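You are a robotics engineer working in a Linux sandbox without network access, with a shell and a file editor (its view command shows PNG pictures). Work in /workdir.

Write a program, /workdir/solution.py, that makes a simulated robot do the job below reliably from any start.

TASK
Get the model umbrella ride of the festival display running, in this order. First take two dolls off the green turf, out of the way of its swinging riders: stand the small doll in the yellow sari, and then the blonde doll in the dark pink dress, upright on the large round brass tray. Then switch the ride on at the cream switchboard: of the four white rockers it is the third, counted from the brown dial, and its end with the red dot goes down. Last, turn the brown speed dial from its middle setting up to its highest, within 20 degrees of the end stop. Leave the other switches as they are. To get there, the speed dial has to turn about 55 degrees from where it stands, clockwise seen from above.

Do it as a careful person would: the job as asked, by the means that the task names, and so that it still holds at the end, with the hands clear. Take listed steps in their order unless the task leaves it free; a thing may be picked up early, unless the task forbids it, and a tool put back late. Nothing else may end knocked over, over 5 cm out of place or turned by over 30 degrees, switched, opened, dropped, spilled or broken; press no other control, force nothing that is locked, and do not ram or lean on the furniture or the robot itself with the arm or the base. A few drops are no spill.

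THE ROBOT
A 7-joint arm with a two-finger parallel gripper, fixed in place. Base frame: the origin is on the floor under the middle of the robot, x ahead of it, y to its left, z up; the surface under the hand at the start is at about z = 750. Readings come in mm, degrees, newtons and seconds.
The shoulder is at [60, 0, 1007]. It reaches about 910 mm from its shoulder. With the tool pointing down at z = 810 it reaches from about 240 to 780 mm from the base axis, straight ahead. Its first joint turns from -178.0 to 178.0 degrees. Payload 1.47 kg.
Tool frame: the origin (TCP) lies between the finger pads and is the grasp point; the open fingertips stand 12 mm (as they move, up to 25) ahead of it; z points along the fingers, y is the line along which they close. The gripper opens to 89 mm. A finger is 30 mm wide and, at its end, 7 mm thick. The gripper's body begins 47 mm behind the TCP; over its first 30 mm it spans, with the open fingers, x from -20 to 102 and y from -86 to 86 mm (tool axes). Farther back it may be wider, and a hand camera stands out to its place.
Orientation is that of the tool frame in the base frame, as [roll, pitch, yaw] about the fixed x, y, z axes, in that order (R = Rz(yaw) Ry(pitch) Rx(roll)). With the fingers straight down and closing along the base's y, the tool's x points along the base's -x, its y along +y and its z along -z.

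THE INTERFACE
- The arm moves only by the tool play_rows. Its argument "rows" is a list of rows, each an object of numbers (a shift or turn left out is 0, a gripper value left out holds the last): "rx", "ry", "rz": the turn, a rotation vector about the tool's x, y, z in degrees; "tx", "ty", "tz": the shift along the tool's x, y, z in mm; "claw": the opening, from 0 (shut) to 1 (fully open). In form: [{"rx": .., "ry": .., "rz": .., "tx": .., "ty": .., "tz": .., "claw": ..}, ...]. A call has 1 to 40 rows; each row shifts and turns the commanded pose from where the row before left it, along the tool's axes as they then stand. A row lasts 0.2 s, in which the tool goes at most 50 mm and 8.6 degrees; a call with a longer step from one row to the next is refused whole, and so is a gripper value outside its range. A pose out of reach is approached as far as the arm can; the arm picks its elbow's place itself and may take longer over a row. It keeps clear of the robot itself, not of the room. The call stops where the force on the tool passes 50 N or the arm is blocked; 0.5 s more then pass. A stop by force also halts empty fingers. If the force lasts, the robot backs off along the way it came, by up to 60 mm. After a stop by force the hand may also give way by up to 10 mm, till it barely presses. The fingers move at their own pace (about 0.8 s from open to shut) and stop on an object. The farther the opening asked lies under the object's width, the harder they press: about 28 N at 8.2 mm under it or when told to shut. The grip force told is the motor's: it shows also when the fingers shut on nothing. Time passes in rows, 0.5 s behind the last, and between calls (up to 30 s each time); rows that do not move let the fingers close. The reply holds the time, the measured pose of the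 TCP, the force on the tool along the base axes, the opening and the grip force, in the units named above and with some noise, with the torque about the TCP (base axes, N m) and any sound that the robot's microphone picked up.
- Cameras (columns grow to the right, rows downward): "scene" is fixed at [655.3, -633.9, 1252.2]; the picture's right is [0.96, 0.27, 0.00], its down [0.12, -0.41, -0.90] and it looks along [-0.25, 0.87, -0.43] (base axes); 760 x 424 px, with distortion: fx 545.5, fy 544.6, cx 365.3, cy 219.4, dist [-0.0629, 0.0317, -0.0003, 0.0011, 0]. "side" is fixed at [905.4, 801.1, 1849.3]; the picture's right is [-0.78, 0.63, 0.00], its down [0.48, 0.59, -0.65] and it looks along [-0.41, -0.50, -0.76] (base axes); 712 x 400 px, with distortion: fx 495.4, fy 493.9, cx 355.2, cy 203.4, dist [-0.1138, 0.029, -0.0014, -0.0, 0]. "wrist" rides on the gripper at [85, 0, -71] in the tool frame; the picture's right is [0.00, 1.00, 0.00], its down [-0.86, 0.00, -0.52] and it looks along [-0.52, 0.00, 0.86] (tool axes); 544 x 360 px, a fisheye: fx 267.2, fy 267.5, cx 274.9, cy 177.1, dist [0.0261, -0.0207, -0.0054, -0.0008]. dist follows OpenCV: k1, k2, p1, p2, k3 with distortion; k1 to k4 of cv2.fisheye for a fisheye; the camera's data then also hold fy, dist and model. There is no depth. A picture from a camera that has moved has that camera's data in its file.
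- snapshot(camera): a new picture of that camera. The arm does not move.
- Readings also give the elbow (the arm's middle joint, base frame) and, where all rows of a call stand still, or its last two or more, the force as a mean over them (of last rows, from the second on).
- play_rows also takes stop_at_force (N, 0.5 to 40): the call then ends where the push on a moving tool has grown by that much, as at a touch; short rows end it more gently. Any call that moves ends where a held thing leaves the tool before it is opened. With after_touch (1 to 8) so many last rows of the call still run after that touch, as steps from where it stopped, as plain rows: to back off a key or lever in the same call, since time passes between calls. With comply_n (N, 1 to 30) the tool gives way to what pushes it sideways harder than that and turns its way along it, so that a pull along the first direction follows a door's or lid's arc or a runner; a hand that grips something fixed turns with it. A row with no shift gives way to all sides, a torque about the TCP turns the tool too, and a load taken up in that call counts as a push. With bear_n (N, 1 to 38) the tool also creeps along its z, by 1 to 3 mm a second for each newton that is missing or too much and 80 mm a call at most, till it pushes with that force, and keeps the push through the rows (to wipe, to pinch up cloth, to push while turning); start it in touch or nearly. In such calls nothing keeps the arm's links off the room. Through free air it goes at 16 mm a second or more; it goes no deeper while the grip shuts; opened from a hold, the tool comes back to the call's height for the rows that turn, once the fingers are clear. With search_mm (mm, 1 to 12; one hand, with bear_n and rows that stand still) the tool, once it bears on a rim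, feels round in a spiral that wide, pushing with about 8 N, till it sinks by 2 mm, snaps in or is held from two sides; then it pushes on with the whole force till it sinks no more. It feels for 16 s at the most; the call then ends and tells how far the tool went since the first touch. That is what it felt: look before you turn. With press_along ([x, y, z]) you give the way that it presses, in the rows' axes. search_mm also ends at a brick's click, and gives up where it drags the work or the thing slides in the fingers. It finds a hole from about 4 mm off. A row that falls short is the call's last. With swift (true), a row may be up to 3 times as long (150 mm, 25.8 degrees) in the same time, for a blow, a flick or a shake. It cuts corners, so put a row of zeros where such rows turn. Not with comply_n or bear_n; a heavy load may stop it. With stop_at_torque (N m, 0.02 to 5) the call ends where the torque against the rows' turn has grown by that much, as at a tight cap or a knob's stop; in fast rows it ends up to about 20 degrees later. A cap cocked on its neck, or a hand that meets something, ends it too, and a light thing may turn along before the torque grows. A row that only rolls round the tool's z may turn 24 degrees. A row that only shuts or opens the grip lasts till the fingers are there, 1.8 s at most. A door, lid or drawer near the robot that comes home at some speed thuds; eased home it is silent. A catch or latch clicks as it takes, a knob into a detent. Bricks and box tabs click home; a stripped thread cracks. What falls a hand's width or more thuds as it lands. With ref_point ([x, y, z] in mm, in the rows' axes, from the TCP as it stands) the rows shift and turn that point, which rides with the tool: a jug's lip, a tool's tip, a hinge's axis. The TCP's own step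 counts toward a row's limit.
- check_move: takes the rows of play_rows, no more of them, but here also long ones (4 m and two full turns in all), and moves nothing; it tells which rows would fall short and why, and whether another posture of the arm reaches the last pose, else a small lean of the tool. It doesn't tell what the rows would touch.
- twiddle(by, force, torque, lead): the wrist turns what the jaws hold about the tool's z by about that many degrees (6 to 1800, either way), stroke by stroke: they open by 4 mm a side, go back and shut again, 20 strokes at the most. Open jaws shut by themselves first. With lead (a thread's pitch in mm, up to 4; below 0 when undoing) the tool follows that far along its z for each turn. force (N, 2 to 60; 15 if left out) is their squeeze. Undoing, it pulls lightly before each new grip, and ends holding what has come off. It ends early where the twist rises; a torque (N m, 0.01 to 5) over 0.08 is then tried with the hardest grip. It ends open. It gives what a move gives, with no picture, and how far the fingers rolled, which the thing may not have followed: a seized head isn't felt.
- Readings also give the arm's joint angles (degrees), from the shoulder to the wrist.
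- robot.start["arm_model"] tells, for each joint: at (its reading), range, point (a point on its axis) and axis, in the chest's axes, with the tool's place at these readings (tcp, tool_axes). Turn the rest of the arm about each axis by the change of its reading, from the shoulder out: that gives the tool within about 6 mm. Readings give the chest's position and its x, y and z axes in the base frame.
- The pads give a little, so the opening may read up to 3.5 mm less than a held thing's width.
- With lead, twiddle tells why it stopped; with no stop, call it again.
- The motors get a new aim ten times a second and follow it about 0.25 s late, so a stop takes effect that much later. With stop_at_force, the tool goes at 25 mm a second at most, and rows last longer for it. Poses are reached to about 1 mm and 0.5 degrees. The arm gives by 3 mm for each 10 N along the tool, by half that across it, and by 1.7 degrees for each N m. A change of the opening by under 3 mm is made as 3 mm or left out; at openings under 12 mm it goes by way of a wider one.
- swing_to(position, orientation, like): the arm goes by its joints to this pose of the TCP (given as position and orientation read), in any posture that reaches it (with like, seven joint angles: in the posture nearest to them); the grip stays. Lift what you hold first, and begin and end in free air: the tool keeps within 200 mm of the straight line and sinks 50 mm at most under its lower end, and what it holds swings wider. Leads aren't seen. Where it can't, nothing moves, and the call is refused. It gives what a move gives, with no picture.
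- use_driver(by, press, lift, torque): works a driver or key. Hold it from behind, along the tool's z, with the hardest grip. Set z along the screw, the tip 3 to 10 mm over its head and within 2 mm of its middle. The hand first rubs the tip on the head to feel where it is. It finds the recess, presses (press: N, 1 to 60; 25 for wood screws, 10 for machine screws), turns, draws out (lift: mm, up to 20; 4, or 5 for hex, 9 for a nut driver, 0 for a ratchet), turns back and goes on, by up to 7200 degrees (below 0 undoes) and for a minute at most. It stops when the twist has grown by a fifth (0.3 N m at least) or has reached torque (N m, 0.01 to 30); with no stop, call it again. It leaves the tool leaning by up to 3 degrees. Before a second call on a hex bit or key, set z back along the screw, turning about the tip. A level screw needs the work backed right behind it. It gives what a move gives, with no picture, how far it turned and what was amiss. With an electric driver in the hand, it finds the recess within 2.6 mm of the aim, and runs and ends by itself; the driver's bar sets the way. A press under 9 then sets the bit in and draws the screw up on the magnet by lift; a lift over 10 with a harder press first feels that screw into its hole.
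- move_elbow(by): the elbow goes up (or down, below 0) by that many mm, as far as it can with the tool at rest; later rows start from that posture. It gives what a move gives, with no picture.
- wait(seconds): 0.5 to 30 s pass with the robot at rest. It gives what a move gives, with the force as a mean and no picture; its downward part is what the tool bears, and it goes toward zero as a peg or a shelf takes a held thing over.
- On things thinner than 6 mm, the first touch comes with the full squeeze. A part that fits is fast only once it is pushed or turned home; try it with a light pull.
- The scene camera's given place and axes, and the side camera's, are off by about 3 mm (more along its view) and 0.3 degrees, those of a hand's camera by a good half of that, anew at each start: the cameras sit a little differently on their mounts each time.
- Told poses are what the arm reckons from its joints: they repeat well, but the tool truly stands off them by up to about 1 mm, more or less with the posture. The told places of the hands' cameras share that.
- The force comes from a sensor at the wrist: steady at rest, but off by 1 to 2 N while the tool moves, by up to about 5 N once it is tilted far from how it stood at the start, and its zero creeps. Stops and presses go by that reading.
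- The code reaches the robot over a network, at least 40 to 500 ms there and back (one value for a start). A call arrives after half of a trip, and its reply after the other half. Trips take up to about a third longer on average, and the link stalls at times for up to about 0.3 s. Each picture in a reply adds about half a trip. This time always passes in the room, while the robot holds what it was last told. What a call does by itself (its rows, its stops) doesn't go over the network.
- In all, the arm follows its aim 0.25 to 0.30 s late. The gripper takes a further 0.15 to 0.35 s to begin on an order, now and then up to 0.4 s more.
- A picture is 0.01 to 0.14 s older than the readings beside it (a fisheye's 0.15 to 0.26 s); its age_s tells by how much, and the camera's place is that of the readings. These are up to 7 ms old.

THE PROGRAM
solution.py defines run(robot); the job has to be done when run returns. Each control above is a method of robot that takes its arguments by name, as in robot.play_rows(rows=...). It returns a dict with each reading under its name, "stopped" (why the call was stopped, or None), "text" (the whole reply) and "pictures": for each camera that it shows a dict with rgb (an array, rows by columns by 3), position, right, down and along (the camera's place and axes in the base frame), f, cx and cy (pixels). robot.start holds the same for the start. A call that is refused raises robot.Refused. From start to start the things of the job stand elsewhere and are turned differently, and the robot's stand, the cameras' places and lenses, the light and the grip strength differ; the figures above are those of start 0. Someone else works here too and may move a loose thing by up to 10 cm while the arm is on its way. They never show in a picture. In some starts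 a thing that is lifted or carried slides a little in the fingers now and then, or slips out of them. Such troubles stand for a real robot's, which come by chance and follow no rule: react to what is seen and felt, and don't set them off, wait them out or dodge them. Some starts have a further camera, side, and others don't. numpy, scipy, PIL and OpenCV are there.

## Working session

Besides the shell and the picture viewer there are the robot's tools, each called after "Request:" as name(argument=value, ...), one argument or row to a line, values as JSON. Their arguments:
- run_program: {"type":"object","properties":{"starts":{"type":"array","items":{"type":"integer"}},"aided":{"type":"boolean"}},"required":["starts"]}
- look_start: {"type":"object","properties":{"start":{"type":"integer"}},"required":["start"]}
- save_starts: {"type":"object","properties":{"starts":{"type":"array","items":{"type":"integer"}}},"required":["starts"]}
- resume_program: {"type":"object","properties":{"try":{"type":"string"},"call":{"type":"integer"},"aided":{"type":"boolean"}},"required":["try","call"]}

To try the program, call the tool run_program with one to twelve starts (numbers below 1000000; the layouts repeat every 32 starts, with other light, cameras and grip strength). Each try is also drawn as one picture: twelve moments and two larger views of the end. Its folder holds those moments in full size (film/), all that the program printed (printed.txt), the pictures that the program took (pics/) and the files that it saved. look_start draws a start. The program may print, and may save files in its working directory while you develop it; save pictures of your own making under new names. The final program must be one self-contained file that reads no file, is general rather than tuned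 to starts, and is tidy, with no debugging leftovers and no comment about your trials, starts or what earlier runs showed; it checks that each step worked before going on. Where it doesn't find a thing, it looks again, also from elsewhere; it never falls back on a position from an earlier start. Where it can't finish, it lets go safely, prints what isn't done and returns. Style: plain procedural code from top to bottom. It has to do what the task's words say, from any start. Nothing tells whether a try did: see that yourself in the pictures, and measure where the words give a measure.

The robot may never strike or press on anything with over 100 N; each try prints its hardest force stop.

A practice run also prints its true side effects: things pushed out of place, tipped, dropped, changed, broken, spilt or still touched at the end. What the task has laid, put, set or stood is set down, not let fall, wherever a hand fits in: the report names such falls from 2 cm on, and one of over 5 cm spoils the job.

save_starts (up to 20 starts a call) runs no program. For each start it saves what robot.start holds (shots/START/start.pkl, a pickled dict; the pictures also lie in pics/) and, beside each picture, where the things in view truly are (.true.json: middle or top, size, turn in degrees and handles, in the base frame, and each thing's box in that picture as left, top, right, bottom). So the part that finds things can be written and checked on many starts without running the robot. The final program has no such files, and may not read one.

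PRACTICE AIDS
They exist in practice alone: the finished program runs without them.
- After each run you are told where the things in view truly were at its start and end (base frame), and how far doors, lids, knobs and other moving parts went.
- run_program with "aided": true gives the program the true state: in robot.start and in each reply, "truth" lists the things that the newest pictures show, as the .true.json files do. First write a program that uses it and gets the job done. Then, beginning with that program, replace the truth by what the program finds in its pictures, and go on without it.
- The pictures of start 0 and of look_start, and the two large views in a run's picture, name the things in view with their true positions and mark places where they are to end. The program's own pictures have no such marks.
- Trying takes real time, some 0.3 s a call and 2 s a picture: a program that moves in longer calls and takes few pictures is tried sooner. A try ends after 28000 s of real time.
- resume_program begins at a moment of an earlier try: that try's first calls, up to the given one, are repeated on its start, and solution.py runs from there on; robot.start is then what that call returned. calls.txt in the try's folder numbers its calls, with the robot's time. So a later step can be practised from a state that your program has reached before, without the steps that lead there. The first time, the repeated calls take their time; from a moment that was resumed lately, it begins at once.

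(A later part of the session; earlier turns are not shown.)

```bash
cd /workdir && ls dev dev/src && cat dev/build.sh dev/ed.py && cat dev/src/a_head.py dev/src/b_arm.py
```

```text
dev:
brief.sh
build.sh
carve.png
carve.py
crops.py
data.py
e1.py
e10.py
e2.py
e3.py
e4.py
e5.py
e6.py
e7.py
e8.py
e9.py
ed.py
fake.py
fit.py
fit_blonde.png
fit_sari.png
g.png
kin.py
lg.sh
lib.py
lib2.py
m_scene_0.png
m_scene_12.png
m_scene_6.png
m_side_0.png
m_side_12.png
m_side_6.png
m_wrist_0.png
m_wrist_12.png
m_wrist_6.png
mont.py
s.png
show.py
sm.sh
spy.py
src
src_v1
src_v2
src_v3
t.png
t1.py
t10.py
t11.py
t12.py
t13.py
t14.py
t15.py
t16.py
t17.py
t18.py
t19.py
t2.py
t3.py
t4.py
t5.py
t6.py
t7.py
t8.py
t9.py
v1.py
v2.py
v_blonde.png
v_yellow.png

dev/src:
a_head.py
b_arm.py
c_see.py
d_plan.py
e_task.py
cd /workdir; cat dev/src/a_head.py dev/src/b_arm.py dev/src/c_see.py dev/src/d_plan.py dev/src/e_task.py "$@" > solution.py; python -m pyflakes solution.py 2>/dev/null; python -c "import ast;ast.parse(open('solution.py').read())"
def sub(f,a,b):
    s=open('/workdir/dev/src/'+f).read(); assert s.count(a)==1,(f,a[:50],s.count(a)); open('/workdir/dev/src/'+f,'w').write(s.replace(a,b))
def between(f,a,b,new):
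    s=open('/workdir/dev/src/'+f).read(); i=s.index(a); j=s.index(b,i); open('/workdir/dev/src/'+f,'w').write(s[:i]+new+s[j:])
"""Clear two dolls onto the brass tray, switch the umbrella ride on and turn it up.

Lengths are in mm and angles in degrees, in the robot's base frame. Everything is
found with the wrist camera, by comparing its pictures with simple coloured models.
"""
from types import SimpleNamespace

import cv2
import numpy as np
from scipy import ndimage
from scipy.spatial.transform import Rotation

UP = np.array([0.0, 0.0, 1.0])
FULL_OPENING = 89.0
TRAVEL_Z = 1180.0
REACH = 940.0
STAND_OFF = 80.0
CARRY_LIFT = 38.0
SAG = 19.0  # The cloth doll sags by this angle when it is lifted level by the neck.
DIAL_TURN = 54.0

# Places high up to look from: azimuth, distance from the shoulder and tilt of the fingers.
SWEEPS = [
    [(a, 430.0, 38.0) for a in (-45, -15, 15, 45)] + [(a, 620.0, 55.0) for a in (50, 25, 0, -25)],
    [(a, 540.0, 45.0) for a in (-55, -35, -10, 12, 38)] + [(a, 360.0, 28.0) for a in (65, 30, 0, -30)]]

TABLE_Z = 750.0
TURF_Z = 756.0
TRAY_Z, TRAY_RIM_Z, TRAY_RADIUS = 754.0, 770.0, 115.0
BOARD_Z, MARK_Z, DIAL_TOP_Z, DIAL_RADIUS = 798.0, 810.0, 818.0, 19.0
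RIDE_RADIUS, SWING_RADIUS = 97.0, 140.0

CELL = 10.0
GRID_X = np.arange(100.0, 1151.0, CELL)
GRID_Y = np.arange(-900.0, 1001.0, CELL)
GRID_Z = np.arange(760.0, 1251.0, CELL)
GRID_CORNER = np.array([GRID_X[0], GRID_Y[0], GRID_Z[0]])

# Mean and spread of (red - green) / sum, (green - blue) / sum and log(sum).
COLOURS = {
    "any": ((0.08, 0.05, 5.9), (0.13, 0.10, 0.6)),
    "turf": ((-0.088, -0.002, 5.6), (0.016, 0.012, 0.3)),
    "marble": ((0.042, 0.032, 6.45), (0.014, 0.008, 0.2)),
    "brass": ((0.06, 0.125, 6.35), (0.025, 0.022, 0.2)),
    "glare": ((0.0, 0.03, 6.63), (0.018, 0.04, 0.06)),
    "white": ((0.018, -0.008, 6.55), (0.02, 0.018, 0.15)),
    "gold": ((0.082, 0.17, 6.0), (0.031, 0.037, 0.33)),
    "lime": ((0.029, 0.179, 6.1), (0.018, 0.024, 0.33)),
    "black": ((0.05, 0.05, 5.2), (0.05, 0.055, 0.5)),
    "red": ((0.324, -0.05, 5.7), (0.12, 0.044, 0.32)),
    "hair": ((0.045, 0.097, 6.34), (0.026, 0.024, 0.25)),
    "skin": ((0.04, 0.015, 6.3), (0.045, 0.03, 0.32)),
}

PALE = ("gold", "lime", "hair", "skin")

# Things as coloured balls (x, y, z above the foot, radius). A doll faces along its -y.
SARI_BALLS = [
    (0, 0, 20, 22, "black"), (0, 0, 42, 35, "red"), (0, -1, 51, 38, "gold"),
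    (5, 0, 76, 33, "gold"), (3, -6, 100, 22, "gold"), (3, 0, 125, 13, "red"),
    (-16, -3, 123, 10, "skin"), (7, -3, 154, 12, "black"), (8, 2, 152, 15, "lime"),
    (10, 6, 125, 14, "lime"), (19, 7, 100, 16, "lime")]
BLONDE_BALLS = [
    (-8, 2, 145, 30, "hair"), (-11, -8, 142, 24, "skin"), (-33, -10, 166, 7, "red"),
    (23, 12, 135, 10, "hair"), (27, 12, 116, 10, "hair"), (28, 12, 97, 11, "hair"),
    (26, 11, 80, 9, "hair"), (-1, 21, 115, 10, "hair"), (-1, 21, 97, 7, "hair"),
    (-4, 0, 96, 18, "red"), (-2, -2, 74, 18, "red"), (-1, -1, 47, 29, "red"),
    (-10, 0, 10, 11, "red"), (10, 0, 10, 11, "red"),
    (-31, -15, 98, 8, "skin"), (-38, -30, 94, 7, "skin"), (-42, -44, 90, 7, "skin")]
HUB = np.array([0.0, 0.0, 75.0])
HEAD_RADII = np.array([32.0, 29.0, 30.0])
CROWN = np.array([-0.4, -1.1, 30.0])
CANOPY_BALLS = [(0, 0, 290, 45, "white")] + [
    (51 * np.cos(a), 51 * np.sin(a), 265, 28, "white") for a in np.arange(8) * np.pi / 4]


class Trouble(Exception):
    """A step could not be done or did not work."""
# ---------------------------------------------------------------- geometry

def heading(angle):
    """Level unit vector at this azimuth."""
    return np.array([np.cos(np.radians(angle)), np.sin(np.radians(angle)), 0.0])


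def bearing(vector):
    return np.degrees(np.arctan2(vector[1], vector[0]))


def wrap(angle):
    return (angle + 180.0) % 360.0 - 180.0


def about(axis, angle):
    return Rotation.from_rotvec(np.asarray(axis) * np.radians(angle)).as_matrix()


def aligning(source, target):
    """The least rotation that points one vector along another."""
    normal = np.cross(source, target)
    size = np.linalg.norm(normal) + 1e-12
    return Rotation.from_rotvec(normal / size * np.arctan2(size, source @ target)).as_matrix()


def tool_axes(azimuth, tilt):
    """Fingers leaning from straight down toward the azimuth, closing level, camera on top."""
    out, t = heading(azimuth), np.radians(tilt)
    z = out * np.sin(t) - UP * np.cos(t)
    x = out * np.cos(t) + UP * np.sin(t)
    return np.column_stack([x, np.cross(z, x), z])


def combinations(*ranges):
    """One array for each range; together they run through all combinations."""
    return np.array(np.meshgrid(*ranges), float).reshape(len(ranges), -1)


def interpolate(poses, step, turn):
    """Poses along the straight pieces between poses, at most step mm and turn degrees apart."""
    path = []
    for (p0, r0), (p1, r1) in zip(poses, poses[1:]):
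        twist = Rotation.from_matrix(r0.T @ r1).as_rotvec()
        count = max(np.linalg.norm(p1 - p0) / step, np.degrees(np.linalg.norm(twist)) / turn)
        count = max(int(np.ceil(count)), 1)
        shares = np.arange(1, count + 1) / count
        turns = Rotation.from_rotvec(np.outer(shares, twist)).as_matrix()
        path += [(p0 + s * (p1 - p0), r0 @ m) for s, m in zip(shares, turns)]
    return path


# ---------------------------------------------------------------- arm model

def fingertip(opening):
    """How far the fingertips stand ahead of the TCP."""
    return 25.0 - 13.0 * (opening / FULL_OPENING) ** 2


def forward(ctx, joints):
    """Joint points, joint axes, TCP and tool axes for an array of postures."""
    model = ctx.robot.start["arm_model"]
    angles = np.radians(joints - np.array(model["at"]))
    turn = np.broadcast_to(ctx.chest_axes, (len(joints), 3, 3))
    shift = np.broadcast_to(ctx.chest, (len(joints), 3))
    points, axes = [], []
    for k, (point, axis) in enumerate(zip(np.array(model["point"]), np.array(model["axis"]))):
        points.append(turn @ point + shift)
        axes.append(turn @ axis)
        turn = turn @ Rotation.from_rotvec(np.outer(angles[:, k], axis)).as_matrix()
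        shift = points[-1] - turn @ point
    tcp = turn @ np.array(model["tcp"]) + shift
    return np.stack(points, 1), np.stack(axes, 1), tcp, turn @ np.array(model["tool_axes"]).T


def inverse(ctx, joints, places, axes, rounds):
    """Postures near joints that reach the poses, and how far (mm) each falls short."""
    low, high = np.array(ctx.robot.start["arm_model"]["range"]).T
    lever = 200.0
    for k in range(rounds + 1):
        points, hinges, tcp, turn = forward(ctx, joints)
        twist = Rotation.from_matrix(axes @ turn.transpose(0, 2, 1)).as_rotvec()
        miss = np.hstack([places - tcp, lever * twist])
        if k == rounds:
            break
        jac = np.concatenate([np.cross(hinges, tcp[:, None] - points), lever * hinges], 2)
        gram = jac.transpose(0, 2, 1) @ jac + 100.0 * np.eye(6)
        change = np.degrees(jac @ np.linalg.solve(gram, miss[..., None]))[..., 0]
        change /= np.maximum(np.abs(change).max(1, keepdims=True) / 15.0, 1.0)
        joints = np.clip(joints + change, low + 4, high - 4)
    return joints, np.linalg.norm(miss, axis=1)


def easy_postures(ctx, places, axes):
    """Elbow-up postures for the poses, and how far each falls short."""
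    wrists = places - 250.0 * axes[:, :, 2] - ctx.shoulder
    seeds = np.tile([0.0, 0.0, 0.0, 100.0, 0.0, 60.0, 0.0], (len(places), 1))
    seeds[:, 0] = bearing(wrists.T)
    seeds[:, 6] = wrap(seeds[:, 0] - bearing(axes[:, :, 1].T) - 90.0)
    return inverse(ctx, seeds, places, axes, 30)


def trace(ctx, places, axes):
    """Follow paths from the present posture: the postures on the way and the worst shortfall."""
    postures, short = [np.tile(ctx.joints, (len(places), 1))], np.zeros(len(places))
    for k in range(1, places.shape[1]):
        joints, miss = inverse(ctx, postures[-1], places[:, k], axes[:, k], 4)
        postures.append(joints)
        short = np.maximum(short, miss)
    return np.stack(postures, 1), short


# ---------------------------------------------------------------- moving

def note(ctx, reply):
    """Keep the readings of a reply."""
    ctx.place = np.array(reply["position"], float)
    ctx.axes = Rotation.from_euler("xyz", reply["orientation"], degrees=True).as_matrix()
    ctx.joints = np.array(reply["joint angles"], float)
    ctx.opening = reply["gripper_width"]
    ctx.squeeze = reply["grasp_force"]
    ctx.force = np.array(reply["wrist_force"], float)
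    ctx.reply = reply
    return reply


def rows_through(start, path):
    rows = []
    for (p0, r0), (p1, r1) in zip([start] + path, path):
        twist = Rotation.from_matrix(r0.T @ r1).as_rotvec(degrees=True)
        values = np.concatenate([r0.T @ (p1 - p0), twist])
        rows.append(dict(zip(("tx", "ty", "tz", "rx", "ry", "rz"), values.round(3).tolist())))
    return rows


def can_move(ctx, poses):
    """Whether the robot itself says that it can go through the poses from here."""
    start = (ctx.place, ctx.axes)
    rows = rows_through(start, interpolate([start] + poses, 150.0, 25.0))
    reply = ctx.robot.check_move(rows=rows[:40])
    return "row" not in str(reply.get("would fall short", ""))


def move(ctx, poses, step=40.0, turn=7.0, **options):
    """Go straight through the poses; returns why the robot stopped early, or None."""
    start = (ctx.place, ctx.axes)
    rows = rows_through(start, interpolate([start] + poses, step, turn))
    for k in range(0, len(rows), 40):
        if note(ctx, ctx.robot.play_rows(rows=rows[k:k + 40], **options))["stopped"]:
            return ctx.reply["stopped"]
    return None


def go(ctx, poses, step=40.0, turn=7.0):
    """A move through free air that has to arrive."""
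    stopped = move(ctx, poses, step, turn)
    if stopped or np.linalg.norm(ctx.place - poses[-1][0]) > 8.0:
        raise Trouble(f"the arm did not get to {poses[-1][0].round()} ({stopped})")


def swing(ctx, place, axes):
    """Go by the joints, or else straight, to a pose high above the table."""
    posture = easy_postures(ctx, place[None], axes[None])[0][0]
    angles = Rotation.from_matrix(axes).as_euler("xyz", degrees=True)
    try:
        note(ctx, ctx.robot.swing_to(position=place.tolist(), orientation=angles.tolist(),
                                     like=posture.tolist()))
    except ctx.robot.Refused:
        move(ctx, [(place, axes)])
    if ctx.reply["stopped"]:
        raise Trouble(f"stopped on the way to {place.round()} ({ctx.reply['stopped']})")


def grip(ctx, opening):
    claw = float(np.clip(opening / FULL_OPENING, 0.0, 1.0))
    note(ctx, ctx.robot.play_rows(rows=[{"claw": claw}, {}]))


def rest(ctx, seconds=0.5):
    return note(ctx, ctx.robot.wait(seconds=seconds))


def connect(robot):
    ctx = SimpleNamespace(robot=robot, gains=np.ones(3), held=None, room=None, low_views=[],
                          middle_setting=None)
    ctx.chest = np.array(robot.start["chest position"], float)
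    ctx.chest_axes = np.array(robot.start["chest axes"], float).T
    ctx.shoulder = ctx.chest + ctx.chest_axes @ robot.start["arm_model"]["point"][1]
    note(ctx, robot.start)
    lens = robot.start["pictures"]["wrist"]
    ctx.camera = (np.array(lens["position"]) - ctx.place) @ ctx.axes
    ctx.camera_axes = ctx.axes.T @ np.array([lens["right"], lens["down"], lens["along"]]).T
    return ctx
```

```bash
cd /workdir && cat dev/src/c_see.py
```

```text
# ---------------------------------------------------------------- pictures

def lens_radius(picture, angle):
    k, square = picture["dist"], angle * angle
    return angle * (1 + square * (k[0] + square * (k[1] + square * (k[2] + square * k[3]))))


def project(view, points):
    """Picture columns and rows of points."""
    x, y, z = np.moveaxis((points - view.eye).astype(np.float32) @ view.frame, -1, 0)
    across = np.hypot(x, y) + 1e-6
    scale = lens_radius(view.lens, np.minimum(np.arctan2(across, z), 1.5)) / across
    return (view.lens["cx"] + view.lens["f"] * scale * x,
            view.lens["cy"] + view.lens["fy"] * scale * y)


def pixel_index(view, points):
    """Flat index of the pixel that shows each point; a border pixel if none does."""
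    u, v = project(view, points)
    height, width = view.valid.shape
    return np.clip(v + 0.5, 0, height - 1).astype(int) * width \
        + np.clip(u + 0.5, 0, width - 1).astype(int)


def sample(view, image, points):
    """The image's values at a 2-D array of points, and whether the view shows them."""
    u, v = project(view, points)
    values = cv2.remap(image, u.astype(np.float32), v.astype(np.float32), cv2.INTER_LINEAR)
    return values, view.valid.ravel()[pixel_index(view, points)]


def make_view(ctx, picture):
    """A wrist picture with its rays and a mask that leaves out the hand and the lens's rim."""
    frame = np.array([picture["right"], picture["down"], picture["along"]], np.float32).T
    view = SimpleNamespace(lens=picture, eye=np.array(picture["position"], float), frame=frame)
    rows, columns = np.indices(picture["rgb"].shape[:2], np.float32)
    x, y = (columns - picture["cx"]) / picture["f"], (rows - picture["cy"]) / picture["fy"]
    radius, angles = np.hypot(x, y) + 1e-6, np.linspace(0.0, 1.4, 100)
    angle = np.interp(radius, lens_radius(picture, angles), angles).astype(np.float32)
    view.rays = np.dstack([x / radius * np.sin(angle), y / radius * np.sin(angle),
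                           np.cos(angle)]) @ frame.T
    valid = np.zeros(radius.shape, np.uint8)
    valid[1:-22, 1:-1] = radius[1:-22, 1:-1] < 1.04
    half, tip = ctx.opening / 2, fingertip(ctx.opening)
    finger = [(half - 2, tip), (half + 9, tip), (half - 2, tip - 45), (half + 20, tip - 45)]
    link = [(half, tip - 43), (half + 22, tip - 43), (0, -62), (0.6 * half + 62, -66)]
    for side in (-1, 1):
        for outline in (finger, link):
            corners = np.array([(x, side * y, z) for x in (-16, 16) for y, z in outline])
            pixels = np.column_stack(project(view, ctx.place + corners @ ctx.axes.T))
            cv2.fillConvexPoly(valid, cv2.convexHull(pixels.round().astype(np.int32)), 0)
    view.valid = valid > 0
    view.colour = colour_features(picture["rgb"], ctx.gains)
    return view


def colour_features(rgb, gains):
    smooth = cv2.GaussianBlur(rgb.astype(np.float32), (0, 0), 0.8)
    r, g, b = np.moveaxis(np.minimum(smooth * np.float32(gains), 255.0), -1, 0)
    total = r + g + b + 30.0
    return np.dstack([(r - g) / total, (g - b) / total, np.log(total)])


def balance_white(ctx, views):
    """Take the camera's colour cast out, going by the turf."""
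    pixels = np.vstack([cv2.blur(view.lens["rgb"], (5, 5))[view.valid] for view in views])
    r, g, b = pixels.T.astype(float)
    turf = (g > 1.15 * r) & (b > 1.1 * r) & (b < 1.25 * g) & (g > 25)
    if turf.sum() > 5000:
        median = np.median(pixels[turf], 0)
        gains = np.array([0.72, 1.0, 1.02]) / median
        ctx.gains = gains / gains.min()
        for view in views:
            view.colour = colour_features(view.lens["rgb"], ctx.gains)


def likeness(colour, name):
    """Density of these colours under the named colour's (heavy-tailed) distribution."""
    mean, spread = np.float32(COLOURS[name])
    return (1 + (((colour - mean) / spread) ** 2).sum(-1) / 8) ** -5.5 / spread.prod()


def level_points(xs, ys, z):
    return np.dstack([*np.meshgrid(xs, ys, indexing="ij"), np.full((len(xs), len(ys)), z)])


def top_view(views, images, points):
    """Mean of the views' images on a level grid of points, and how many views show each."""
    total, count = 0.0, 0.0
    for view, image in zip(views, images):
        values, shown = sample(view, image.astype(np.float32), points)
        total, count = total + values * shown, count + shown
    return total / np.maximum(count, 1), count


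def ring_mean(values, count, inner, outer):
    """Mean of the values seen in a ring (radii in cells) round each cell, and the share seen."""
    span = np.arange(-int(outer), int(outer) + 1)
    radius = np.hypot(span, span[:, None])
    ring = ((radius >= inner) & (radius <= outer)).astype(float)
    seen = np.minimum(count, 1.0)
    total, share = (cv2.filter2D(image, -1, ring / ring.sum(), borderType=cv2.BORDER_CONSTANT)
                    for image in (values * seen, seen))
    return total / np.maximum(share, 0.05), share


def peak(points, score):
    best = np.unravel_index(np.argmax(score), score.shape)
    return points[best], score[best]


# ---------------------------------------------------------------- turf and tray

def cell_of(points):
    return (np.clip((points[..., 0] - GRID_X[0]) / CELL + 0.5, 0, len(GRID_X) - 1).astype(int),
            np.clip((points[..., 1] - GRID_Y[0]) / CELL + 0.5, 0, len(GRID_Y) - 1).astype(int))


def in_reach(ctx, points):
    return np.linalg.norm(points[..., :2] - ctx.shoulder[:2], axis=-1) < REACH


def map_turf(views):
    """The grid cells that the turf covers."""
    green = [likeness(v.colour, "turf") > 3 * likeness(v.colour, "any") for v in views]
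    share, _ = top_view(views, green, level_points(GRID_X, GRID_Y, TURF_Z))
    labels, _ = ndimage.label(ndimage.binary_opening(share > 0.5, np.ones((2, 2))))
    patches = ((labels > 0) & (np.bincount(labels.ravel())[labels] >= 25)).astype(np.uint8)
    if not patches.any():
        raise Trouble("the turf is not to be seen")
    return cv2.fillConvexPoly(patches, cv2.convexHull(cv2.findNonZero(patches)), 1) > 0


def find_tray(views, known=None):
    """Middle of the tray: a yellow rim of the right size with nothing yellow round it.

    A known middle is kept unless the views speak against it.
    """
    step = 3.0
    points = level_points(np.arange(50.0, 900.0, step), np.arange(-800.0, 900.0, step), TRAY_RIM_Z)
    yellow = [np.clip((view.colour[..., 1] - 0.05) / 0.06, 0, 1) for view in views]
    share, count = top_view(views, yellow, points)
    inside, seen = ring_mean(share, count, (TRAY_RADIUS - 14) / step, TRAY_RADIUS / step)
    outside, _ = ring_mean(share, count, (TRAY_RADIUS + 2) / step, (TRAY_RADIUS + 16) / step)
    contrast = (inside - outside) * np.minimum(seen / 0.4, 1)
    needed = 0.4
    if known is not None:
        away = np.linalg.norm(points[..., :2] - known[:2], axis=-1)
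        needed = max(needed, 2.0 * contrast[away < 6.0].max())
        contrast = contrast * (away < 160.0)
    middle, best = peak(points, contrast)
    return np.array([*middle[:2], TRAY_Z]) if best > needed else known


def over_tray(ctx, points, margin=0.0):
    return np.linalg.norm(points[..., :2] - ctx.tray[:2], axis=-1) < TRAY_RADIUS + margin


def ground_height(ctx, points):
    return np.where(over_tray(ctx, points), TRAY_Z,
                    np.where(ctx.turf[cell_of(points)], TURF_Z, TABLE_Z))


def ground_hits(view):
    """Where each pixel's ray meets the table."""
    length = (TURF_Z - view.eye[2]) / np.minimum(view.rays[..., 2], -0.01)
    return view.eye + view.rays * length[..., None]


def ground_likeness(ctx, view):
    """Density of each pixel's colour if it shows the bare turf, table or tray."""
    hits = ground_hits(view)
    inland = ndimage.binary_erosion(ctx.turf, iterations=2, border_value=1)[cell_of(hits)]
    bare = np.maximum(likeness(view.colour, "marble"), likeness(view.colour, "glare"))
    bare = likeness(view.colour, "turf") + bare * ~inland
    return bare + likeness(view.colour, "brass") * over_tray(ctx, hits, 15.0)


# ---------------------------------------------------------------- ball models

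def make_skin(balls, spacing):
    """Points spread over the outside of a heap of balls."""
    centres, radii = np.array([b[:3] for b in balls], float), np.array([b[3] for b in balls], float)
    parts = []
    for k, (centre, radius) in enumerate(zip(centres, radii)):
        count = max(int(4 * np.pi * (radius / spacing) ** 2), 8)
        z, turn = (2 * np.arange(count) + 1) / count - 1, np.arange(count) * 2.39996
        normals = np.column_stack([np.sqrt(1 - z * z) * np.cos(turn),
                                   np.sqrt(1 - z * z) * np.sin(turn), z])
        parts.append(np.column_stack([centre + radius * normals, normals,
                                      np.full((count, 2), [4 * np.pi * radius ** 2 / count, k])]))
    rows = np.vstack(parts).astype(np.float32)
    tangents = ((centres - rows[:, None, :3]) ** 2).sum(-1) - radii ** 2
    outside = tangents.min(1) > -0.1
    rows, names = rows[outside], sorted({b[4] for b in balls})
    return SimpleNamespace(
        points=rows[:, :3], normals=rows[:, 3:6], areas=rows[:, 6], names=names,
        colours=np.array([names.index(balls[int(k)][4]) for k in rows[:, 7]]),
        to_centres=(centres - rows[:, None, :3]).transpose(0, 2, 1).astype(np.float32),
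        tangents=np.sqrt(np.maximum(tangents[outside], 0.0)).astype(np.float32))


def colour_odds(ctx, view, names):
    """For each named colour and pixel: log odds that it shows that colour, not the scene."""
    other = likeness(view.colour, "any")
    ground = ground_likeness(ctx, view)
    sunlit = np.minimum(likeness(view.colour, "glare") + likeness(view.colour, "brass"), ground)
    odds = [np.log((0.8 * likeness(view.colour, name) + 0.2 * other + 0.5 * sunlit * (name in PALE))
                   / (0.4 * other + 0.6 * ground)) for name in names]
    return (np.clip(odds, -2.5, 2.5) * view.valid).reshape(len(names), -1).astype(np.float32)


def match(evidence, skin, places, turns):
    """For each pose of a skin: the odds summed over the pixels it covers, and their number."""
    total, pixels = np.zeros(len(places)), np.zeros(len(places))
    for first in range(0, len(places), 1000):
        part = slice(first, first + 1000)
        points = np.einsum("pij,mj->mpi", turns[part], skin.points, optimize=True) + places[part]
        for view, odds in evidence:
            eyes = np.einsum("pji,pj->pi", turns[part], view.eye - places[part])
            sight = eyes.astype(np.float32) - skin.points[:, None]
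            distance = np.linalg.norm(sight, axis=-1)
            sight /= distance[..., None]
            hidden = (sight @ skin.to_centres > skin.tangents[:, None]).any(-1)
            index = pixel_index(view, points)
            size = (sight @ skin.normals[..., None])[..., 0] * skin.areas[:, None] \
                * (view.lens["f"] / distance) ** 2 * (view.valid.ravel()[index] & ~hidden)
            total[part] += (size * odds[skin.colours[:, None], index]).sum(0)
            pixels[part] += size.sum(0)
    return total, pixels


def fitness(total, pixels):
    """Mean odds over a model's pixels, marked down where these are few."""
    return total / (pixels + 300.0)


def resting(ctx, skin, middles, turns):
    """Foot points of models with their hub over these middles, raised as these are over the turf."""
    places = middles - turns @ HUB
    places[:, 2] = ground_height(ctx, middles) + np.maximum(middles[:, 2] - TURF_Z, 0.0)
    tipped = turns[:, 2, 2] < 0.999
    places[tipped, 2] -= (turns[tipped, 2] @ skin.points.T).min(1)
    return places


def climb(ctx, evidence, skin, middles, turns, free, steps):
    """Improve poses by shifting and turning them (upright only, unless free) in finer steps."""
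    moves = np.eye(6) if free else np.eye(6)[[0, 1, 5]]
    moves = np.vstack([np.zeros(6), moves, -moves])
    for step in steps:
        spun = Rotation.from_rotvec(moves[:, 3:] * 2.0 * step, degrees=True).as_matrix()
        for _ in range(8):
            new_middles = (middles[:, None] + step * moves[:, :3]).reshape(-1, 3)
            new_turns = (turns[:, None] @ spun).reshape(-1, 3, 3)
            total, pixels = match(evidence, skin, resting(ctx, skin, new_middles, new_turns),
                                  new_turns)
            choice = total.reshape(len(middles), -1).argmax(1)
            best = choice + len(moves) * np.arange(len(middles))
            middles, turns = new_middles[best], new_turns[best]
            if not choice.any():
                break
    return middles, turns, total[best], pixels[best]


def leaders(middles, scores, count, apart):
    """Indices of the best poses, no more than three of them at one spot."""
    chosen = []
    for k in np.argsort(-scores)[:2000]:
        if (np.linalg.norm(middles[chosen] - middles[k], axis=-1) < apart).sum() < 3:
            chosen.append(k)
        if len(chosen) == count:
            break
    return chosen


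def standing_turns():
    return np.array([about(UP, a) for a in range(0, 360, 60)])


def lying_turns():
    return np.array([about(UP, a) @ about([0, 1, 0], 95.0) @ about(UP, b)
                     for a in range(0, 360, 24) for b in range(0, 360, 90)])


def likely_spots(evidence, spots, heights, count):
    """The spots above which the views show most of the wanted colours."""
    probes = spots[:, None] + np.array(heights, float)[:, None] * UP
    index = [pixel_index(view, probes) for view, _ in evidence]
    total = sum(odds.max(0)[i].sum(1) for (_, odds), i in zip(evidence, index))
    shown = sum(view.valid.ravel()[i].sum(1) for (view, _), i in zip(evidence, index))
    return spots[np.argsort(-total / (shown + len(heights) / 2))[:count]]


def locate(ctx, views, balls, spots, kinds):
    """The pose in which a model best explains the views, starting from these spots and turns."""
    rough, fine = make_skin(balls, 14.0), make_skin(balls, 5.0)
    evidence = [(view, colour_odds(ctx, view, rough.names)) for view in views]
    lying = kinds[0][2, 2] < 0.999
    spots = likely_spots(evidence, spots, [15, 35] if lying else [ball[2] for ball in balls],
                         max(6000 // len(kinds), 250))
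    middles, turns = np.repeat(spots, len(kinds), 0), np.tile(kinds, (len(spots), 1, 1))
    scores = fitness(*match(evidence, rough, resting(ctx, rough, middles, turns), turns))
    best = leaders(middles, scores, 15, 40.0)
    middles, turns, total, pixels = climb(ctx, evidence, rough, middles[best], turns[best],
                                          lying, (8.0, 4.0))
    spot = middles[np.argmax(fitness(total, pixels))]
    near = np.flatnonzero(np.linalg.norm(middles - spot, axis=1) < 40.0)
    turns = (turns[near[np.argsort(-total[near])[:2]], None]
             @ np.array([about(UP, a) for a in (0, 90, 180, 270)])).reshape(-1, 3, 3)
    middles = np.tile(spot, (len(turns), 1))
    for steps in ((6.0, 3.0), (1.5, 0.7)):
        middles, turns, total, pixels = climb(ctx, evidence, fine, middles, turns, lying, steps)
        best = [np.argmax(total)]
        middles, turns, total, pixels = middles[best], turns[best], total[best], pixels[best]
    return SimpleNamespace(place=resting(ctx, fine, middles, turns)[0], turn=turns[0],
                           total=total[0], fitness=fitness(total, pixels)[0])


def spots_near(ctx, middle, radius):
    """Ground points within reach round a middle."""
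    points = level_points(np.arange(150.0, 1050.0, 14.0), np.arange(-850.0, 950.0, 14.0), TURF_Z)
    close = np.linalg.norm(points[..., :2] - middle[:2], axis=-1) < radius
    return points[close & in_reach(ctx, points)]


def find_ride(ctx, views):
    """The ride's foot: where its white canopy explains the most pixels, or None."""
    skin, spots = make_skin(CANOPY_BALLS, 14.0), spots_near(ctx, ctx.shoulder, REACH)
    evidence = [(view, colour_odds(ctx, view, skin.names)) for view in views]
    total, _ = match(evidence, skin, spots, np.tile(np.eye(3), (len(spots), 1, 1)))
    spots = spots_near(ctx, spots[np.argmax(total)], 20.0)
    ride = locate(ctx, views, CANOPY_BALLS, spots, standing_turns())
    return ride.place if ride.fitness > 0.8 else None


# ---------------------------------------------------------------- the blonde doll's head

def head_outline(view, centres, shape, scale):
    """Points round the outline of a head at each centre, drawn larger or smaller by scale."""
    way = np.linalg.solve(shape, (view.eye - centres).T).T
    distance = np.linalg.norm(way, axis=1, keepdims=True)
    way /= distance
    side = np.cross(way, np.linalg.solve(shape, view.frame[:, 0]))
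    side /= np.linalg.norm(side, axis=1, keepdims=True)
    angles = np.radians(np.arange(0.0, 360.0, 5.0))[:, None, None]
    rim = np.cos(angles) * side + np.sin(angles) * np.cross(way, side)
    return centres + (way / distance + scale * np.sqrt(1 - distance ** -2) * rim) @ shape.T


def find_crown(view, centre):
    """The camera's ray to where the hair of the head near this centre runs out from, or None."""
    grey = np.log(view.lens["rgb"].mean(-1) + 20.0)
    down, right = np.gradient(ndimage.gaussian_filter(grey, 0.8) - ndimage.gaussian_filter(grey, 3.0))
    slope, span = right + 1j * down, np.arange(-40, 41)
    strength = np.abs(slope) ** 2 / (np.abs(slope) ** 2 + 1e-5)
    spoke = span + 1j * span[:, None]
    weight = ((np.abs(spoke) > 3) & (np.abs(spoke) < 40)) / (np.abs(spoke) + 8)
    score = sum(cv2.filter2D(strength * wave(order * np.angle(slope)), -1,
                             weight * wave(order * np.angle(1j * spoke)))
                for order in (2, 4, 6) for wave in (np.cos, np.sin))
    ray, score = peak(view.rays, score * covered(view, [(*centre, 30.0)]) / weight.sum())
    return ray if score > 0.5 else None


def find_head(view, centres, shape):
    """Index of the centre at which the head's outline lies best on edges of the picture."""
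    rgb = cv2.GaussianBlur(view.lens["rgb"].astype(np.float32), (0, 0), 0.8)
    inside, outside = (sample(view, rgb, head_outline(view, centres, shape, scale))[0]
                       for scale in (0.97, 1.03))
    edge = np.linalg.norm(inside - outside, axis=-1)
    return np.argmax((edge / (edge + 40.0)).mean(0))


# ---------------------------------------------------------------- switchboard

def brownness(view):
    return (view.colour[..., 0] > 0.075) & (view.colour[..., 2] < 6.25)


def paleness(view):
    return (np.abs(view.colour[..., :2] - 0.015).max(-1) < 0.05) & (view.colour[..., 2] > 6.1)


def find_dial(ctx, views, xs, ys):
    """Middle of the dial's top: a brown disc on a pale face, somewhere on this grid."""
    step = xs[1] - xs[0]
    points = level_points(xs, ys, DIAL_TOP_Z - 6.0)
    brown, count = top_view(views, [brownness(view) for view in views], points)
    pale, _ = top_view(views, [paleness(view) for view in views], points)
    disc, seen = ring_mean(brown, count, 0.0, DIAL_RADIUS / step)
    ring, around = ring_mean(pale, count, (DIAL_RADIUS + 2) / step, (DIAL_RADIUS + 15) / step)
    middle, score = peak(points, disc * ring * (seen > 0.95) * (around > 0.5)
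                         * ctx.turf[cell_of(points)])
    return np.array([*middle[:2], DIAL_TOP_Z]) if score > 0.35 else None


def board_points(dial, direction, along, across, z):
    """Points at these distances from the dial, along the row of rockers and to its left."""
    return np.array([*dial[:2], z]) + along[:, None, None] * heading(direction) \
        + across[None, :, None] * heading(direction + 90.0)


def find_row(views, dial):
    """Azimuth from the dial in which the pale board runs on."""
    pale = [paleness(view) for view in views]
    across = np.array([-80.0, -70.0, -40.0, -20.0, 20.0, 40.0, 70.0, 80.0])
    directions = np.arange(-180.0, 180.0, 2.0)
    points = np.vstack([board_points(dial, d, np.arange(40.0, 231.0, 10.0), across, BOARD_Z)
                        for d in directions])
    share = top_view(views, pale, points)[0].reshape(len(directions), -1, len(across)).mean(1)
    return directions[np.argmax(share @ np.where(np.abs(across) < 50.0, 1.0, -0.5))]


def find_marks(view, dial, direction):
    """The four rockers' red marks, counted from the dial, or None."""
    points = board_points(dial, direction, np.arange(30.0, 250.0, 0.5),
                          np.arange(-35.0, 35.0, 0.5), MARK_Z)
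    rgb, shown = sample(view, view.lens["rgb"].astype(np.float32), points)
    red = cv2.GaussianBlur(rgb @ np.float32([1.0, -1.6, 0.6]), (0, 0), sigmaX=2.0, sigmaY=4.0)
    around = np.max([np.roll(red, shift, axis) for axis, far in ((0, 18), (1, 10))
                     for shift in (-far, far)], 0)
    dash = (red - around) * ndimage.binary_erosion(shown, iterations=20)
    tops = np.argwhere(dash == ndimage.maximum_filter(dash, size=(50, 140)))
    tops = tops[np.argsort(-dash[tuple(tops.T)])[:4]]
    tops = tops[np.argsort(tops[:, 0])]
    marks = points[tuple(tops.T)]
    if len(marks) < 4 or dash[tuple(tops.T)].min() < 2.5:
        return None
    pitches, sides = np.diff(marks @ heading(direction)), marks @ heading(direction + 90.0)
    return marks if np.ptp(pitches) < 6.0 and np.ptp(sides) < 14.0 else None


def read_pointer(view, dial):
    """Azimuth of the white line on the dial's top, or None."""
    angles = np.arange(-180.0, 180.0, 1.0)
    spokes = np.arange(4.0, 15.0)[:, None, None] * np.array([heading(a) for a in angles])
    light, shown = sample(view, view.colour[..., 2].copy(), dial + spokes)
    light = ndimage.gaussian_filter1d(light.mean(0), 4.0, mode="wrap")
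    if not shown.all() or light.max() - np.median(light) < 0.15:
        return None
    return angles[np.argmax(light)]


# ---------------------------------------------------------------- obstacles

def covered(view, balls):
    """The pixels that look at any of the balls (x, y, z, radius)."""
    mask = np.zeros(view.valid.shape, bool)
    for *centre, radius in balls:
        way = centre - view.eye
        mask |= view.rays @ way > np.sqrt(max(way @ way - radius ** 2, 0.0))
    return mask


def bare_pixels(ctx, view):
    """The pixels that surely show the bare turf, table or tray."""
    edge = ndimage.morphological_gradient(ctx.turf.astype(np.uint8), size=5) > 0
    bare = ground_likeness(ctx, view) > 0.5 * likeness(view.colour, "any")
    bare |= ndimage.binary_closing(bare, np.ones((7, 7))) & edge[cell_of(ground_hits(view))]
    bare = ndimage.binary_opening(bare & view.valid, np.ones((5, 5)))
    return ndimage.binary_erosion(bare, iterations=2)


def voxel_pixels(view, voxels):
    """Flat index of the pixel that shows each of the voxels that are set."""
    return pixel_index(view, np.argwhere(voxels) * CELL + GRID_CORNER)


def carve(ctx, voxels, view):
    """Clear the voxels that the view shows to be empty: those in front of bare ground."""
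    voxels[voxels.copy()] = ~bare_pixels(ctx, view).ravel()[voxel_pixels(view, voxels)]


def map_solids(ctx, views, known):
    """The voxels filled by what stands about, apart from the tray and the known balls.

    What is not seen to be empty counts as an obstacle if it reaches down to the
    ground, or if it is green like a leaf.
    """
    near_turf = ndimage.distance_transform_edt(~ctx.turf, sampling=CELL) < 265.0
    left = np.repeat(near_turf[..., None], len(GRID_Z), 2)
    for view in views:
        carve(ctx, left, view)
    filled, leafy = np.zeros((2, *left.shape), int)
    for view in views:
        other = ndimage.binary_erosion(view.valid, iterations=5) \
            & ~covered(view, known + [0, 0, 0, 12]) & ~over_tray(ctx, ground_hits(view), 15.0)
        leaf = other & (view.colour[..., 0] < -0.03) & (view.colour[..., 1] > 0.06)
        index = voxel_pixels(view, left)
        filled[left] += other.ravel()[index]
        leafy[left] += leaf.ravel()[index]
    standing = np.logical_and.accumulate(left, axis=2) & (filled >= 2)
    return standing | ((leafy >= 2) & (2 * leafy >= filled))
```

```bash
cd /workdir && cat dev/src/d_plan.py
```

```text
# ---------------------------------------------------------------- planning

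def hand_balls(opening):
    """Balls (x, y, z, radius) in the tool frame that cover the hand and wrist."""
    half, tip = opening / 2, fingertip(opening)
    balls = [(90, 0, -78, 25), (60, 0, -110, 14), (-45, 0, -107, 28), (0, 0, -160, 45),
             (0, 0, -205, 50), (0, 0, -247, 50)]
    for side in (-1, 1):
        balls += [(x, side * (half + 5), z, 9) for x in (-8, 8) for z in (tip - 7, tip - 25)]
        balls += [(0, side * (half + 10), -35, 16), (0, side * (0.6 * half + 43), -68, 17),
                  (0, side * 22, -78, 36), (0, side * 15, -115, 40)]
    return np.array(balls, float)


def placed_balls(balls, place, turn):
    """A model's balls (x, y, z, radius) in this pose."""
    return np.array([[*(place + turn @ ball[:3]), ball[3]] for ball in balls])


def doll_balls(dolls):
    """The balls of those dolls whose place is known."""
    heaps = [placed_balls(doll.balls, doll.pose.place, doll.pose.turn) for doll in dolls if doll.pose]
    return np.vstack(heaps + [np.zeros((0, 4))])


def map_room(ctx, ride_radius):
    """Work out each voxel's distance from the nearest thing that stands about."""
    ground = level_points(GRID_X, GRID_Y, 0.0)
    from_ride = np.linalg.norm(ground[..., :2] - ctx.ride[:2], axis=-1)
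    along, across = ((ground - ctx.dial) @ heading(ctx.row + a) for a in (0.0, 90.0))
    seen = ndimage.grey_opening((ctx.solids * GRID_Z).max(2), size=(2, 2))
    heights = np.max([seen, 1045.0 * (from_ride < ride_radius), 1095.0 * (from_ride < 55.0),
                      815.0 * ((np.abs(along - 100.0) < 150.0) & (np.abs(across) < 60.0))], 0)
    ctx.room = ndimage.distance_transform_edt(GRID_Z > heights[..., None], sampling=CELL) - CELL / 2


def clearance(ctx, dolls, centres, radii):
    """Gap between each ball and the obstacles, among which these dolls count."""
    index = (centres.reshape(-1, 3) - GRID_CORNER) / CELL
    gap = ndimage.map_coordinates(ctx.room, index.T, order=1, mode="nearest")
    gap = gap.reshape(centres.shape[:-1]) + np.maximum(centres[..., 2] - GRID_Z[-1], 0)
    for *centre, radius in doll_balls(dolls):
        gap = np.minimum(gap, np.linalg.norm(centres - centre, axis=-1) - radius)
    return gap - radii


def hand_clearance(ctx, dolls, places, axes, opening, load=None):
    """Least gap of the hand and its load (balls in the tool frame) in each pose."""
    hand = hand_balls(opening)
    balls = hand if load is None else np.vstack([hand, load])
    centres = places[..., None, :] + balls[:, :3] @ np.swapaxes(axes, -1, -2)
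    floor = np.where(over_tray(ctx, centres, 12.0) & ~over_tray(ctx, centres, -28.0), TRAY_RIM_Z, TURF_Z)
    above_floor = (centres[..., 2] - balls[:, 3] - floor)[..., :len(hand)].min(-1)
    return np.minimum(np.minimum(clearance(ctx, dolls, centres, balls[:, 3]),
                                 column_clearance(ctx, centres, balls[:, 3])).min(-1),
                      3.0 * above_floor)


def column_clearance(ctx, centres, radii):
    """Gap between each ball and the robot's own column."""
    beside = np.linalg.norm(centres[..., :2] - ctx.shoulder[:2], axis=-1) - 75.0
    return np.maximum(beside, centres[..., 2] - ctx.shoulder[2] - 60.0) - radii


def forearm_clearance(ctx, dolls, postures):
    """Least gap of the forearm in each posture."""
    points = forward(ctx, postures.reshape(-1, 7))[0]
    shares = np.linspace(0, 1, 6)[:, None]
    forearm = points[:, 3:4] * (1 - shares) + points[:, 5:6] * shares
    gap = np.min([clearance(ctx, dolls, forearm, 62.0), column_clearance(ctx, forearm, 62.0),
                  forearm[..., 2] - 62.0 - TRAY_RIM_Z], (0, 2))
    return gap.reshape(postures.shape[:-1])


def crowding(gap):
    """Cost of a gap: nothing when wide, steep when narrow."""
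    return (np.maximum(45.0 - gap, 0) / 12.0) ** 2 + 2.0 * np.maximum(8.0 - gap, 0)


def strain(ctx, postures):
    """Cost of joints near their ends and of a stretched or folded elbow."""
    low, high = np.array(ctx.robot.start["arm_model"]["range"]).T
    to_end, elbow = np.minimum(postures - low, high - postures).min(-1), postures[..., 3]
    return (np.maximum(22.0 - to_end, 0) / 8.0) ** 2 + (np.maximum(60.0 - elbow, 0) / 12.0) ** 2 \
        + (np.maximum(elbow - 136.0, 0) / 7.0) ** 2


def rank_poses(ctx, dolls, places, axes, opening, load=None, back=0.0):
    """Cost of being in each pose, and back from it along the fingers; inf if it is not possible."""
    postures, short = easy_postures(ctx, places, axes)
    gap = np.minimum(hand_clearance(ctx, dolls, places, axes, opening, load),
                     forearm_clearance(ctx, dolls, postures))
    cost = strain(ctx, postures)
    if back:
        places = places - back * axes[:, :, 2]
        behind, missed = inverse(ctx, postures, places, axes, 8)
        gap = np.min([gap, hand_clearance(ctx, dolls, places, axes, opening),
                      forearm_clearance(ctx, dolls, behind)], 0)
        cost, short = np.maximum(cost, strain(ctx, behind)), np.maximum(short, missed)
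    cost = cost + crowding(gap) + np.abs(postures - ctx.joints).max(1) / 150.0
    return np.where((short < 1.0) & (gap > 0.0), cost, np.inf)


def rank_routes(ctx, dolls, routes, load=None):
    """Cost of each route (a list of poses) from the present pose; inf if it is not clear."""
    start = [(ctx.place, ctx.axes)]
    paths = [start + interpolate(start + route, 25.0, 5.0) for route in routes]
    paths = [path + path[-1:] * (max(map(len, paths)) - len(path)) for path in paths]
    places, axes = (np.array([[pose[k] for pose in path] for path in paths]) for k in (0, 1))
    postures, short = trace(ctx, places, axes)
    gaps = np.minimum(hand_clearance(ctx, dolls, places, axes, ctx.opening, load),
                      forearm_clearance(ctx, dolls, postures))
    steps = np.abs(np.diff(postures, axis=1)).max(-1)
    cost = crowding(gaps.min(1)) + 0.05 * (crowding(gaps[:, 1:]) * (steps > 0.05)).sum(1) \
        + strain(ctx, postures[:, 1:]).max(1) + steps.sum(1) / 100.0 \
        + (steps.max(1) / 15.0) ** 2 + np.minimum(short, 20.0)
    clear = gaps.min(1) >= np.minimum(4.0, np.minimum(gaps[:, 0], gaps[:, -1]) - 4.0)
    return np.where(clear, cost, np.inf)


def best_route(ctx, routes, costs):
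    """The cheapest route that the robot says it can follow, or None."""
    return next((routes[k] for k in cheapest(costs, 12) if can_move(ctx, routes[k])), None)


def crossings(start, goal):
    """Ways across from start to goal, straight or round a bend: the three poses of each."""
    (p0, r0), (p1, r1) = start, goal
    across = np.cross(UP, p1 - p0)
    across /= max(np.linalg.norm(across), 1.0)
    turn = wrap(bearing(r1[:, 1]) - bearing(r0[:, 1]))
    ways = []
    for bend in (0.0, -60.0, 60.0, -130.0, 130.0, -210.0, 210.0):
        for swung in (turn, turn - 360.0 * np.sign(turn))[:1 + (abs(turn) > 120.0)]:
            halves = [about(UP, swung / 2) @ r0, about(UP, -swung / 2) @ r1]
            middle = Rotation.from_matrix(halves).mean().as_matrix()
            ways.append([start, ((p0 + p1) / 2 + bend * across, middle), goal])
    return ways


def hanging(balls, axes):
    """How far balls in the tool frame reach below the TCP, for each set of tool axes."""
    return (balls[:, 3] - axes[:, 2] @ balls[:, :3].T).max(1)


def low_route(ctx, dolls, way, load):
    """The way with a load, raised only where something has to be passed over; and what that costs."""
    path = [way[0]] + interpolate(way, 30.0, 10.0)
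    places, axes = np.array([p for p, _ in path]), np.array([r for _, r in path])
    places[:, 2] = TURF_Z + CARRY_LIFT + hanging(load, axes)
    lifts = np.arange(0.0, 241.0, 20.0)
    raised = places[:, None] + lifts[:, None] * UP
    costs = crowding(hand_clearance(ctx, dolls, raised, axes[:, None], ctx.opening, load)) + lifts / 25.0
    climbs = (np.abs(lifts - lifts[:, None]) / 40.0) ** 2
    for k in range(len(path) - 2, -1, -1):
        costs[k] += (costs[k + 1] + climbs).min(1)
    levels = [np.argmin(costs[0])]
    for row in costs[1:]:
        levels.append(np.argmin(row + climbs[levels[-1]]))
    route = [(raised[k, level], axes[k]) for k, level in enumerate(levels)]
    return route + [way[-1]], lifts[levels].max() / 40.0 + lifts[levels].sum() / 400.0


def route_to(ctx, dolls, goal):
    """A clear route for the empty hand: straight, or up, across and down."""
    start = (ctx.place, ctx.axes)
    routes = [[goal]]
    for z in (1000.0, 1090.0, TRAVEL_Z):
        ends = [(np.array([*place[:2], max(z, place[2])]), axes) for place, axes in (start, goal)]
        routes += [way + [goal] for way in crossings(*ends)]
    return best_route(ctx, routes, rank_routes(ctx, dolls, routes))


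def high_pose(ctx, azimuth, radius=430.0, tilt=38.0):
    """A pose well above everything, with the camera looking down."""
    place = ctx.shoulder + radius * heading(azimuth)
    return np.array([*place[:2], TRAVEL_Z + (radius - 430.0) / 10.0]), tool_axes(azimuth, tilt)


def withdraw(ctx):
    """Take the empty hand up above everything, edging out bit by bit where it has to."""
    shifts = 60.0 * combinations([-1, 0, 1], [-1, 0, 1], [0.2, 1]).T
    for _ in range(6):
        if ctx.place[2] > TRAVEL_Z - 25.0:
            return
        azimuth = bearing(ctx.place - ctx.shoulder)
        goal = high_pose(ctx, azimuth)
        route = route_to(ctx, ctx.dolls, goal) \
            or route_to(ctx, ctx.dolls, high_pose(ctx, azimuth, 560.0, 70.0))
        if route is None:
            routes = [[(ctx.place + shift, ctx.axes)] for shift in shifts]
            left = np.linalg.norm(ctx.place + shifts - goal[0], axis=1)
            route = best_route(ctx, routes, rank_routes(ctx, ctx.dolls, routes) + left / 8.0)
        if route is None:
            break
        move(ctx, route)
    swing(ctx, *goal)


def travel(ctx, goals):
    """Bring the empty hand to the first of the poses that it can get to, and tell which.

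    A long way, or one that fails, goes by a fresh posture high up.
    """
    if not goals:
        return None
    near = np.linalg.norm((goals[0][0] - ctx.place)[:2]) < 300.0
    for fresh in [False] * int(near) + [True]:
        if fresh:
            withdraw(ctx)
            swing(ctx, *high_pose(ctx, bearing(goals[0][0] - ctx.shoulder)))
        for k, goal in enumerate(goals):
            route = route_to(ctx, ctx.dolls, goal)
            if route:
                go(ctx, route)
                return k
    return None


def cheapest(costs, count):
    """Indices of the lowest costs that are finite."""
    return [k for k in np.argsort(costs)[:count] if np.isfinite(costs[k])]


def viewpoints(ctx, target, distance, elevation, earlier):
    """Poses from which the camera sees the target, the best first and unlike the earlier views."""
    side, higher, farther, turn, tilt = combinations(
        range(0, 360, 20), [-12, 0, 12], [1.0, 1.3], range(-75, 76, 15), [15, 30, 45, 60])
    slope = np.radians(elevation + higher)
    outward = np.array([heading(a) for a in side]) * np.cos(slope)[:, None] + np.outer(np.sin(slope), UP)
    eyes = target + distance * farther[:, None] * outward
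    axes = np.array([tool_axes(*a) for a in zip(bearing((eyes - ctx.shoulder).T) + turn, tilt)])
    right, down, ahead = (-outward[:, None] @ axes @ ctx.camera_axes)[:, 0].T
    sideways, upward = np.degrees(np.arctan2([right, -down], ahead))
    cost = (sideways / 30.0) ** 2 + ((upward - 8.0) / 12.0) ** 2 + (higher / 12.0) ** 2 \
        + 6.0 * (farther - 1.0) + (turn / 75.0) ** 2
    for view in earlier:
        before = (view.eye - target) / np.linalg.norm(view.eye - target)
        cost += np.maximum(42.0 - np.degrees(np.arccos(np.minimum(outward @ before, 1.0))), 0) / 4.0
    keep = (np.abs(sideways) < 38.0) & (upward > -4.0) & (upward < 22.0)
    eyes, axes, outward, cost = eyes[keep], axes[keep], outward[keep], cost[keep]
    sight = target + outward[:, None] * np.linspace(70.0, distance, 8)[:, None]
    cost += 0.5 * crowding(clearance(ctx, [], sight, 0.0).min(1))
    places = eyes - axes @ ctx.camera
    cost += rank_poses(ctx, ctx.dolls, places, axes, FULL_OPENING)
    return [(places[k], axes[k]) for k in cheapest(cost, 4)]
```

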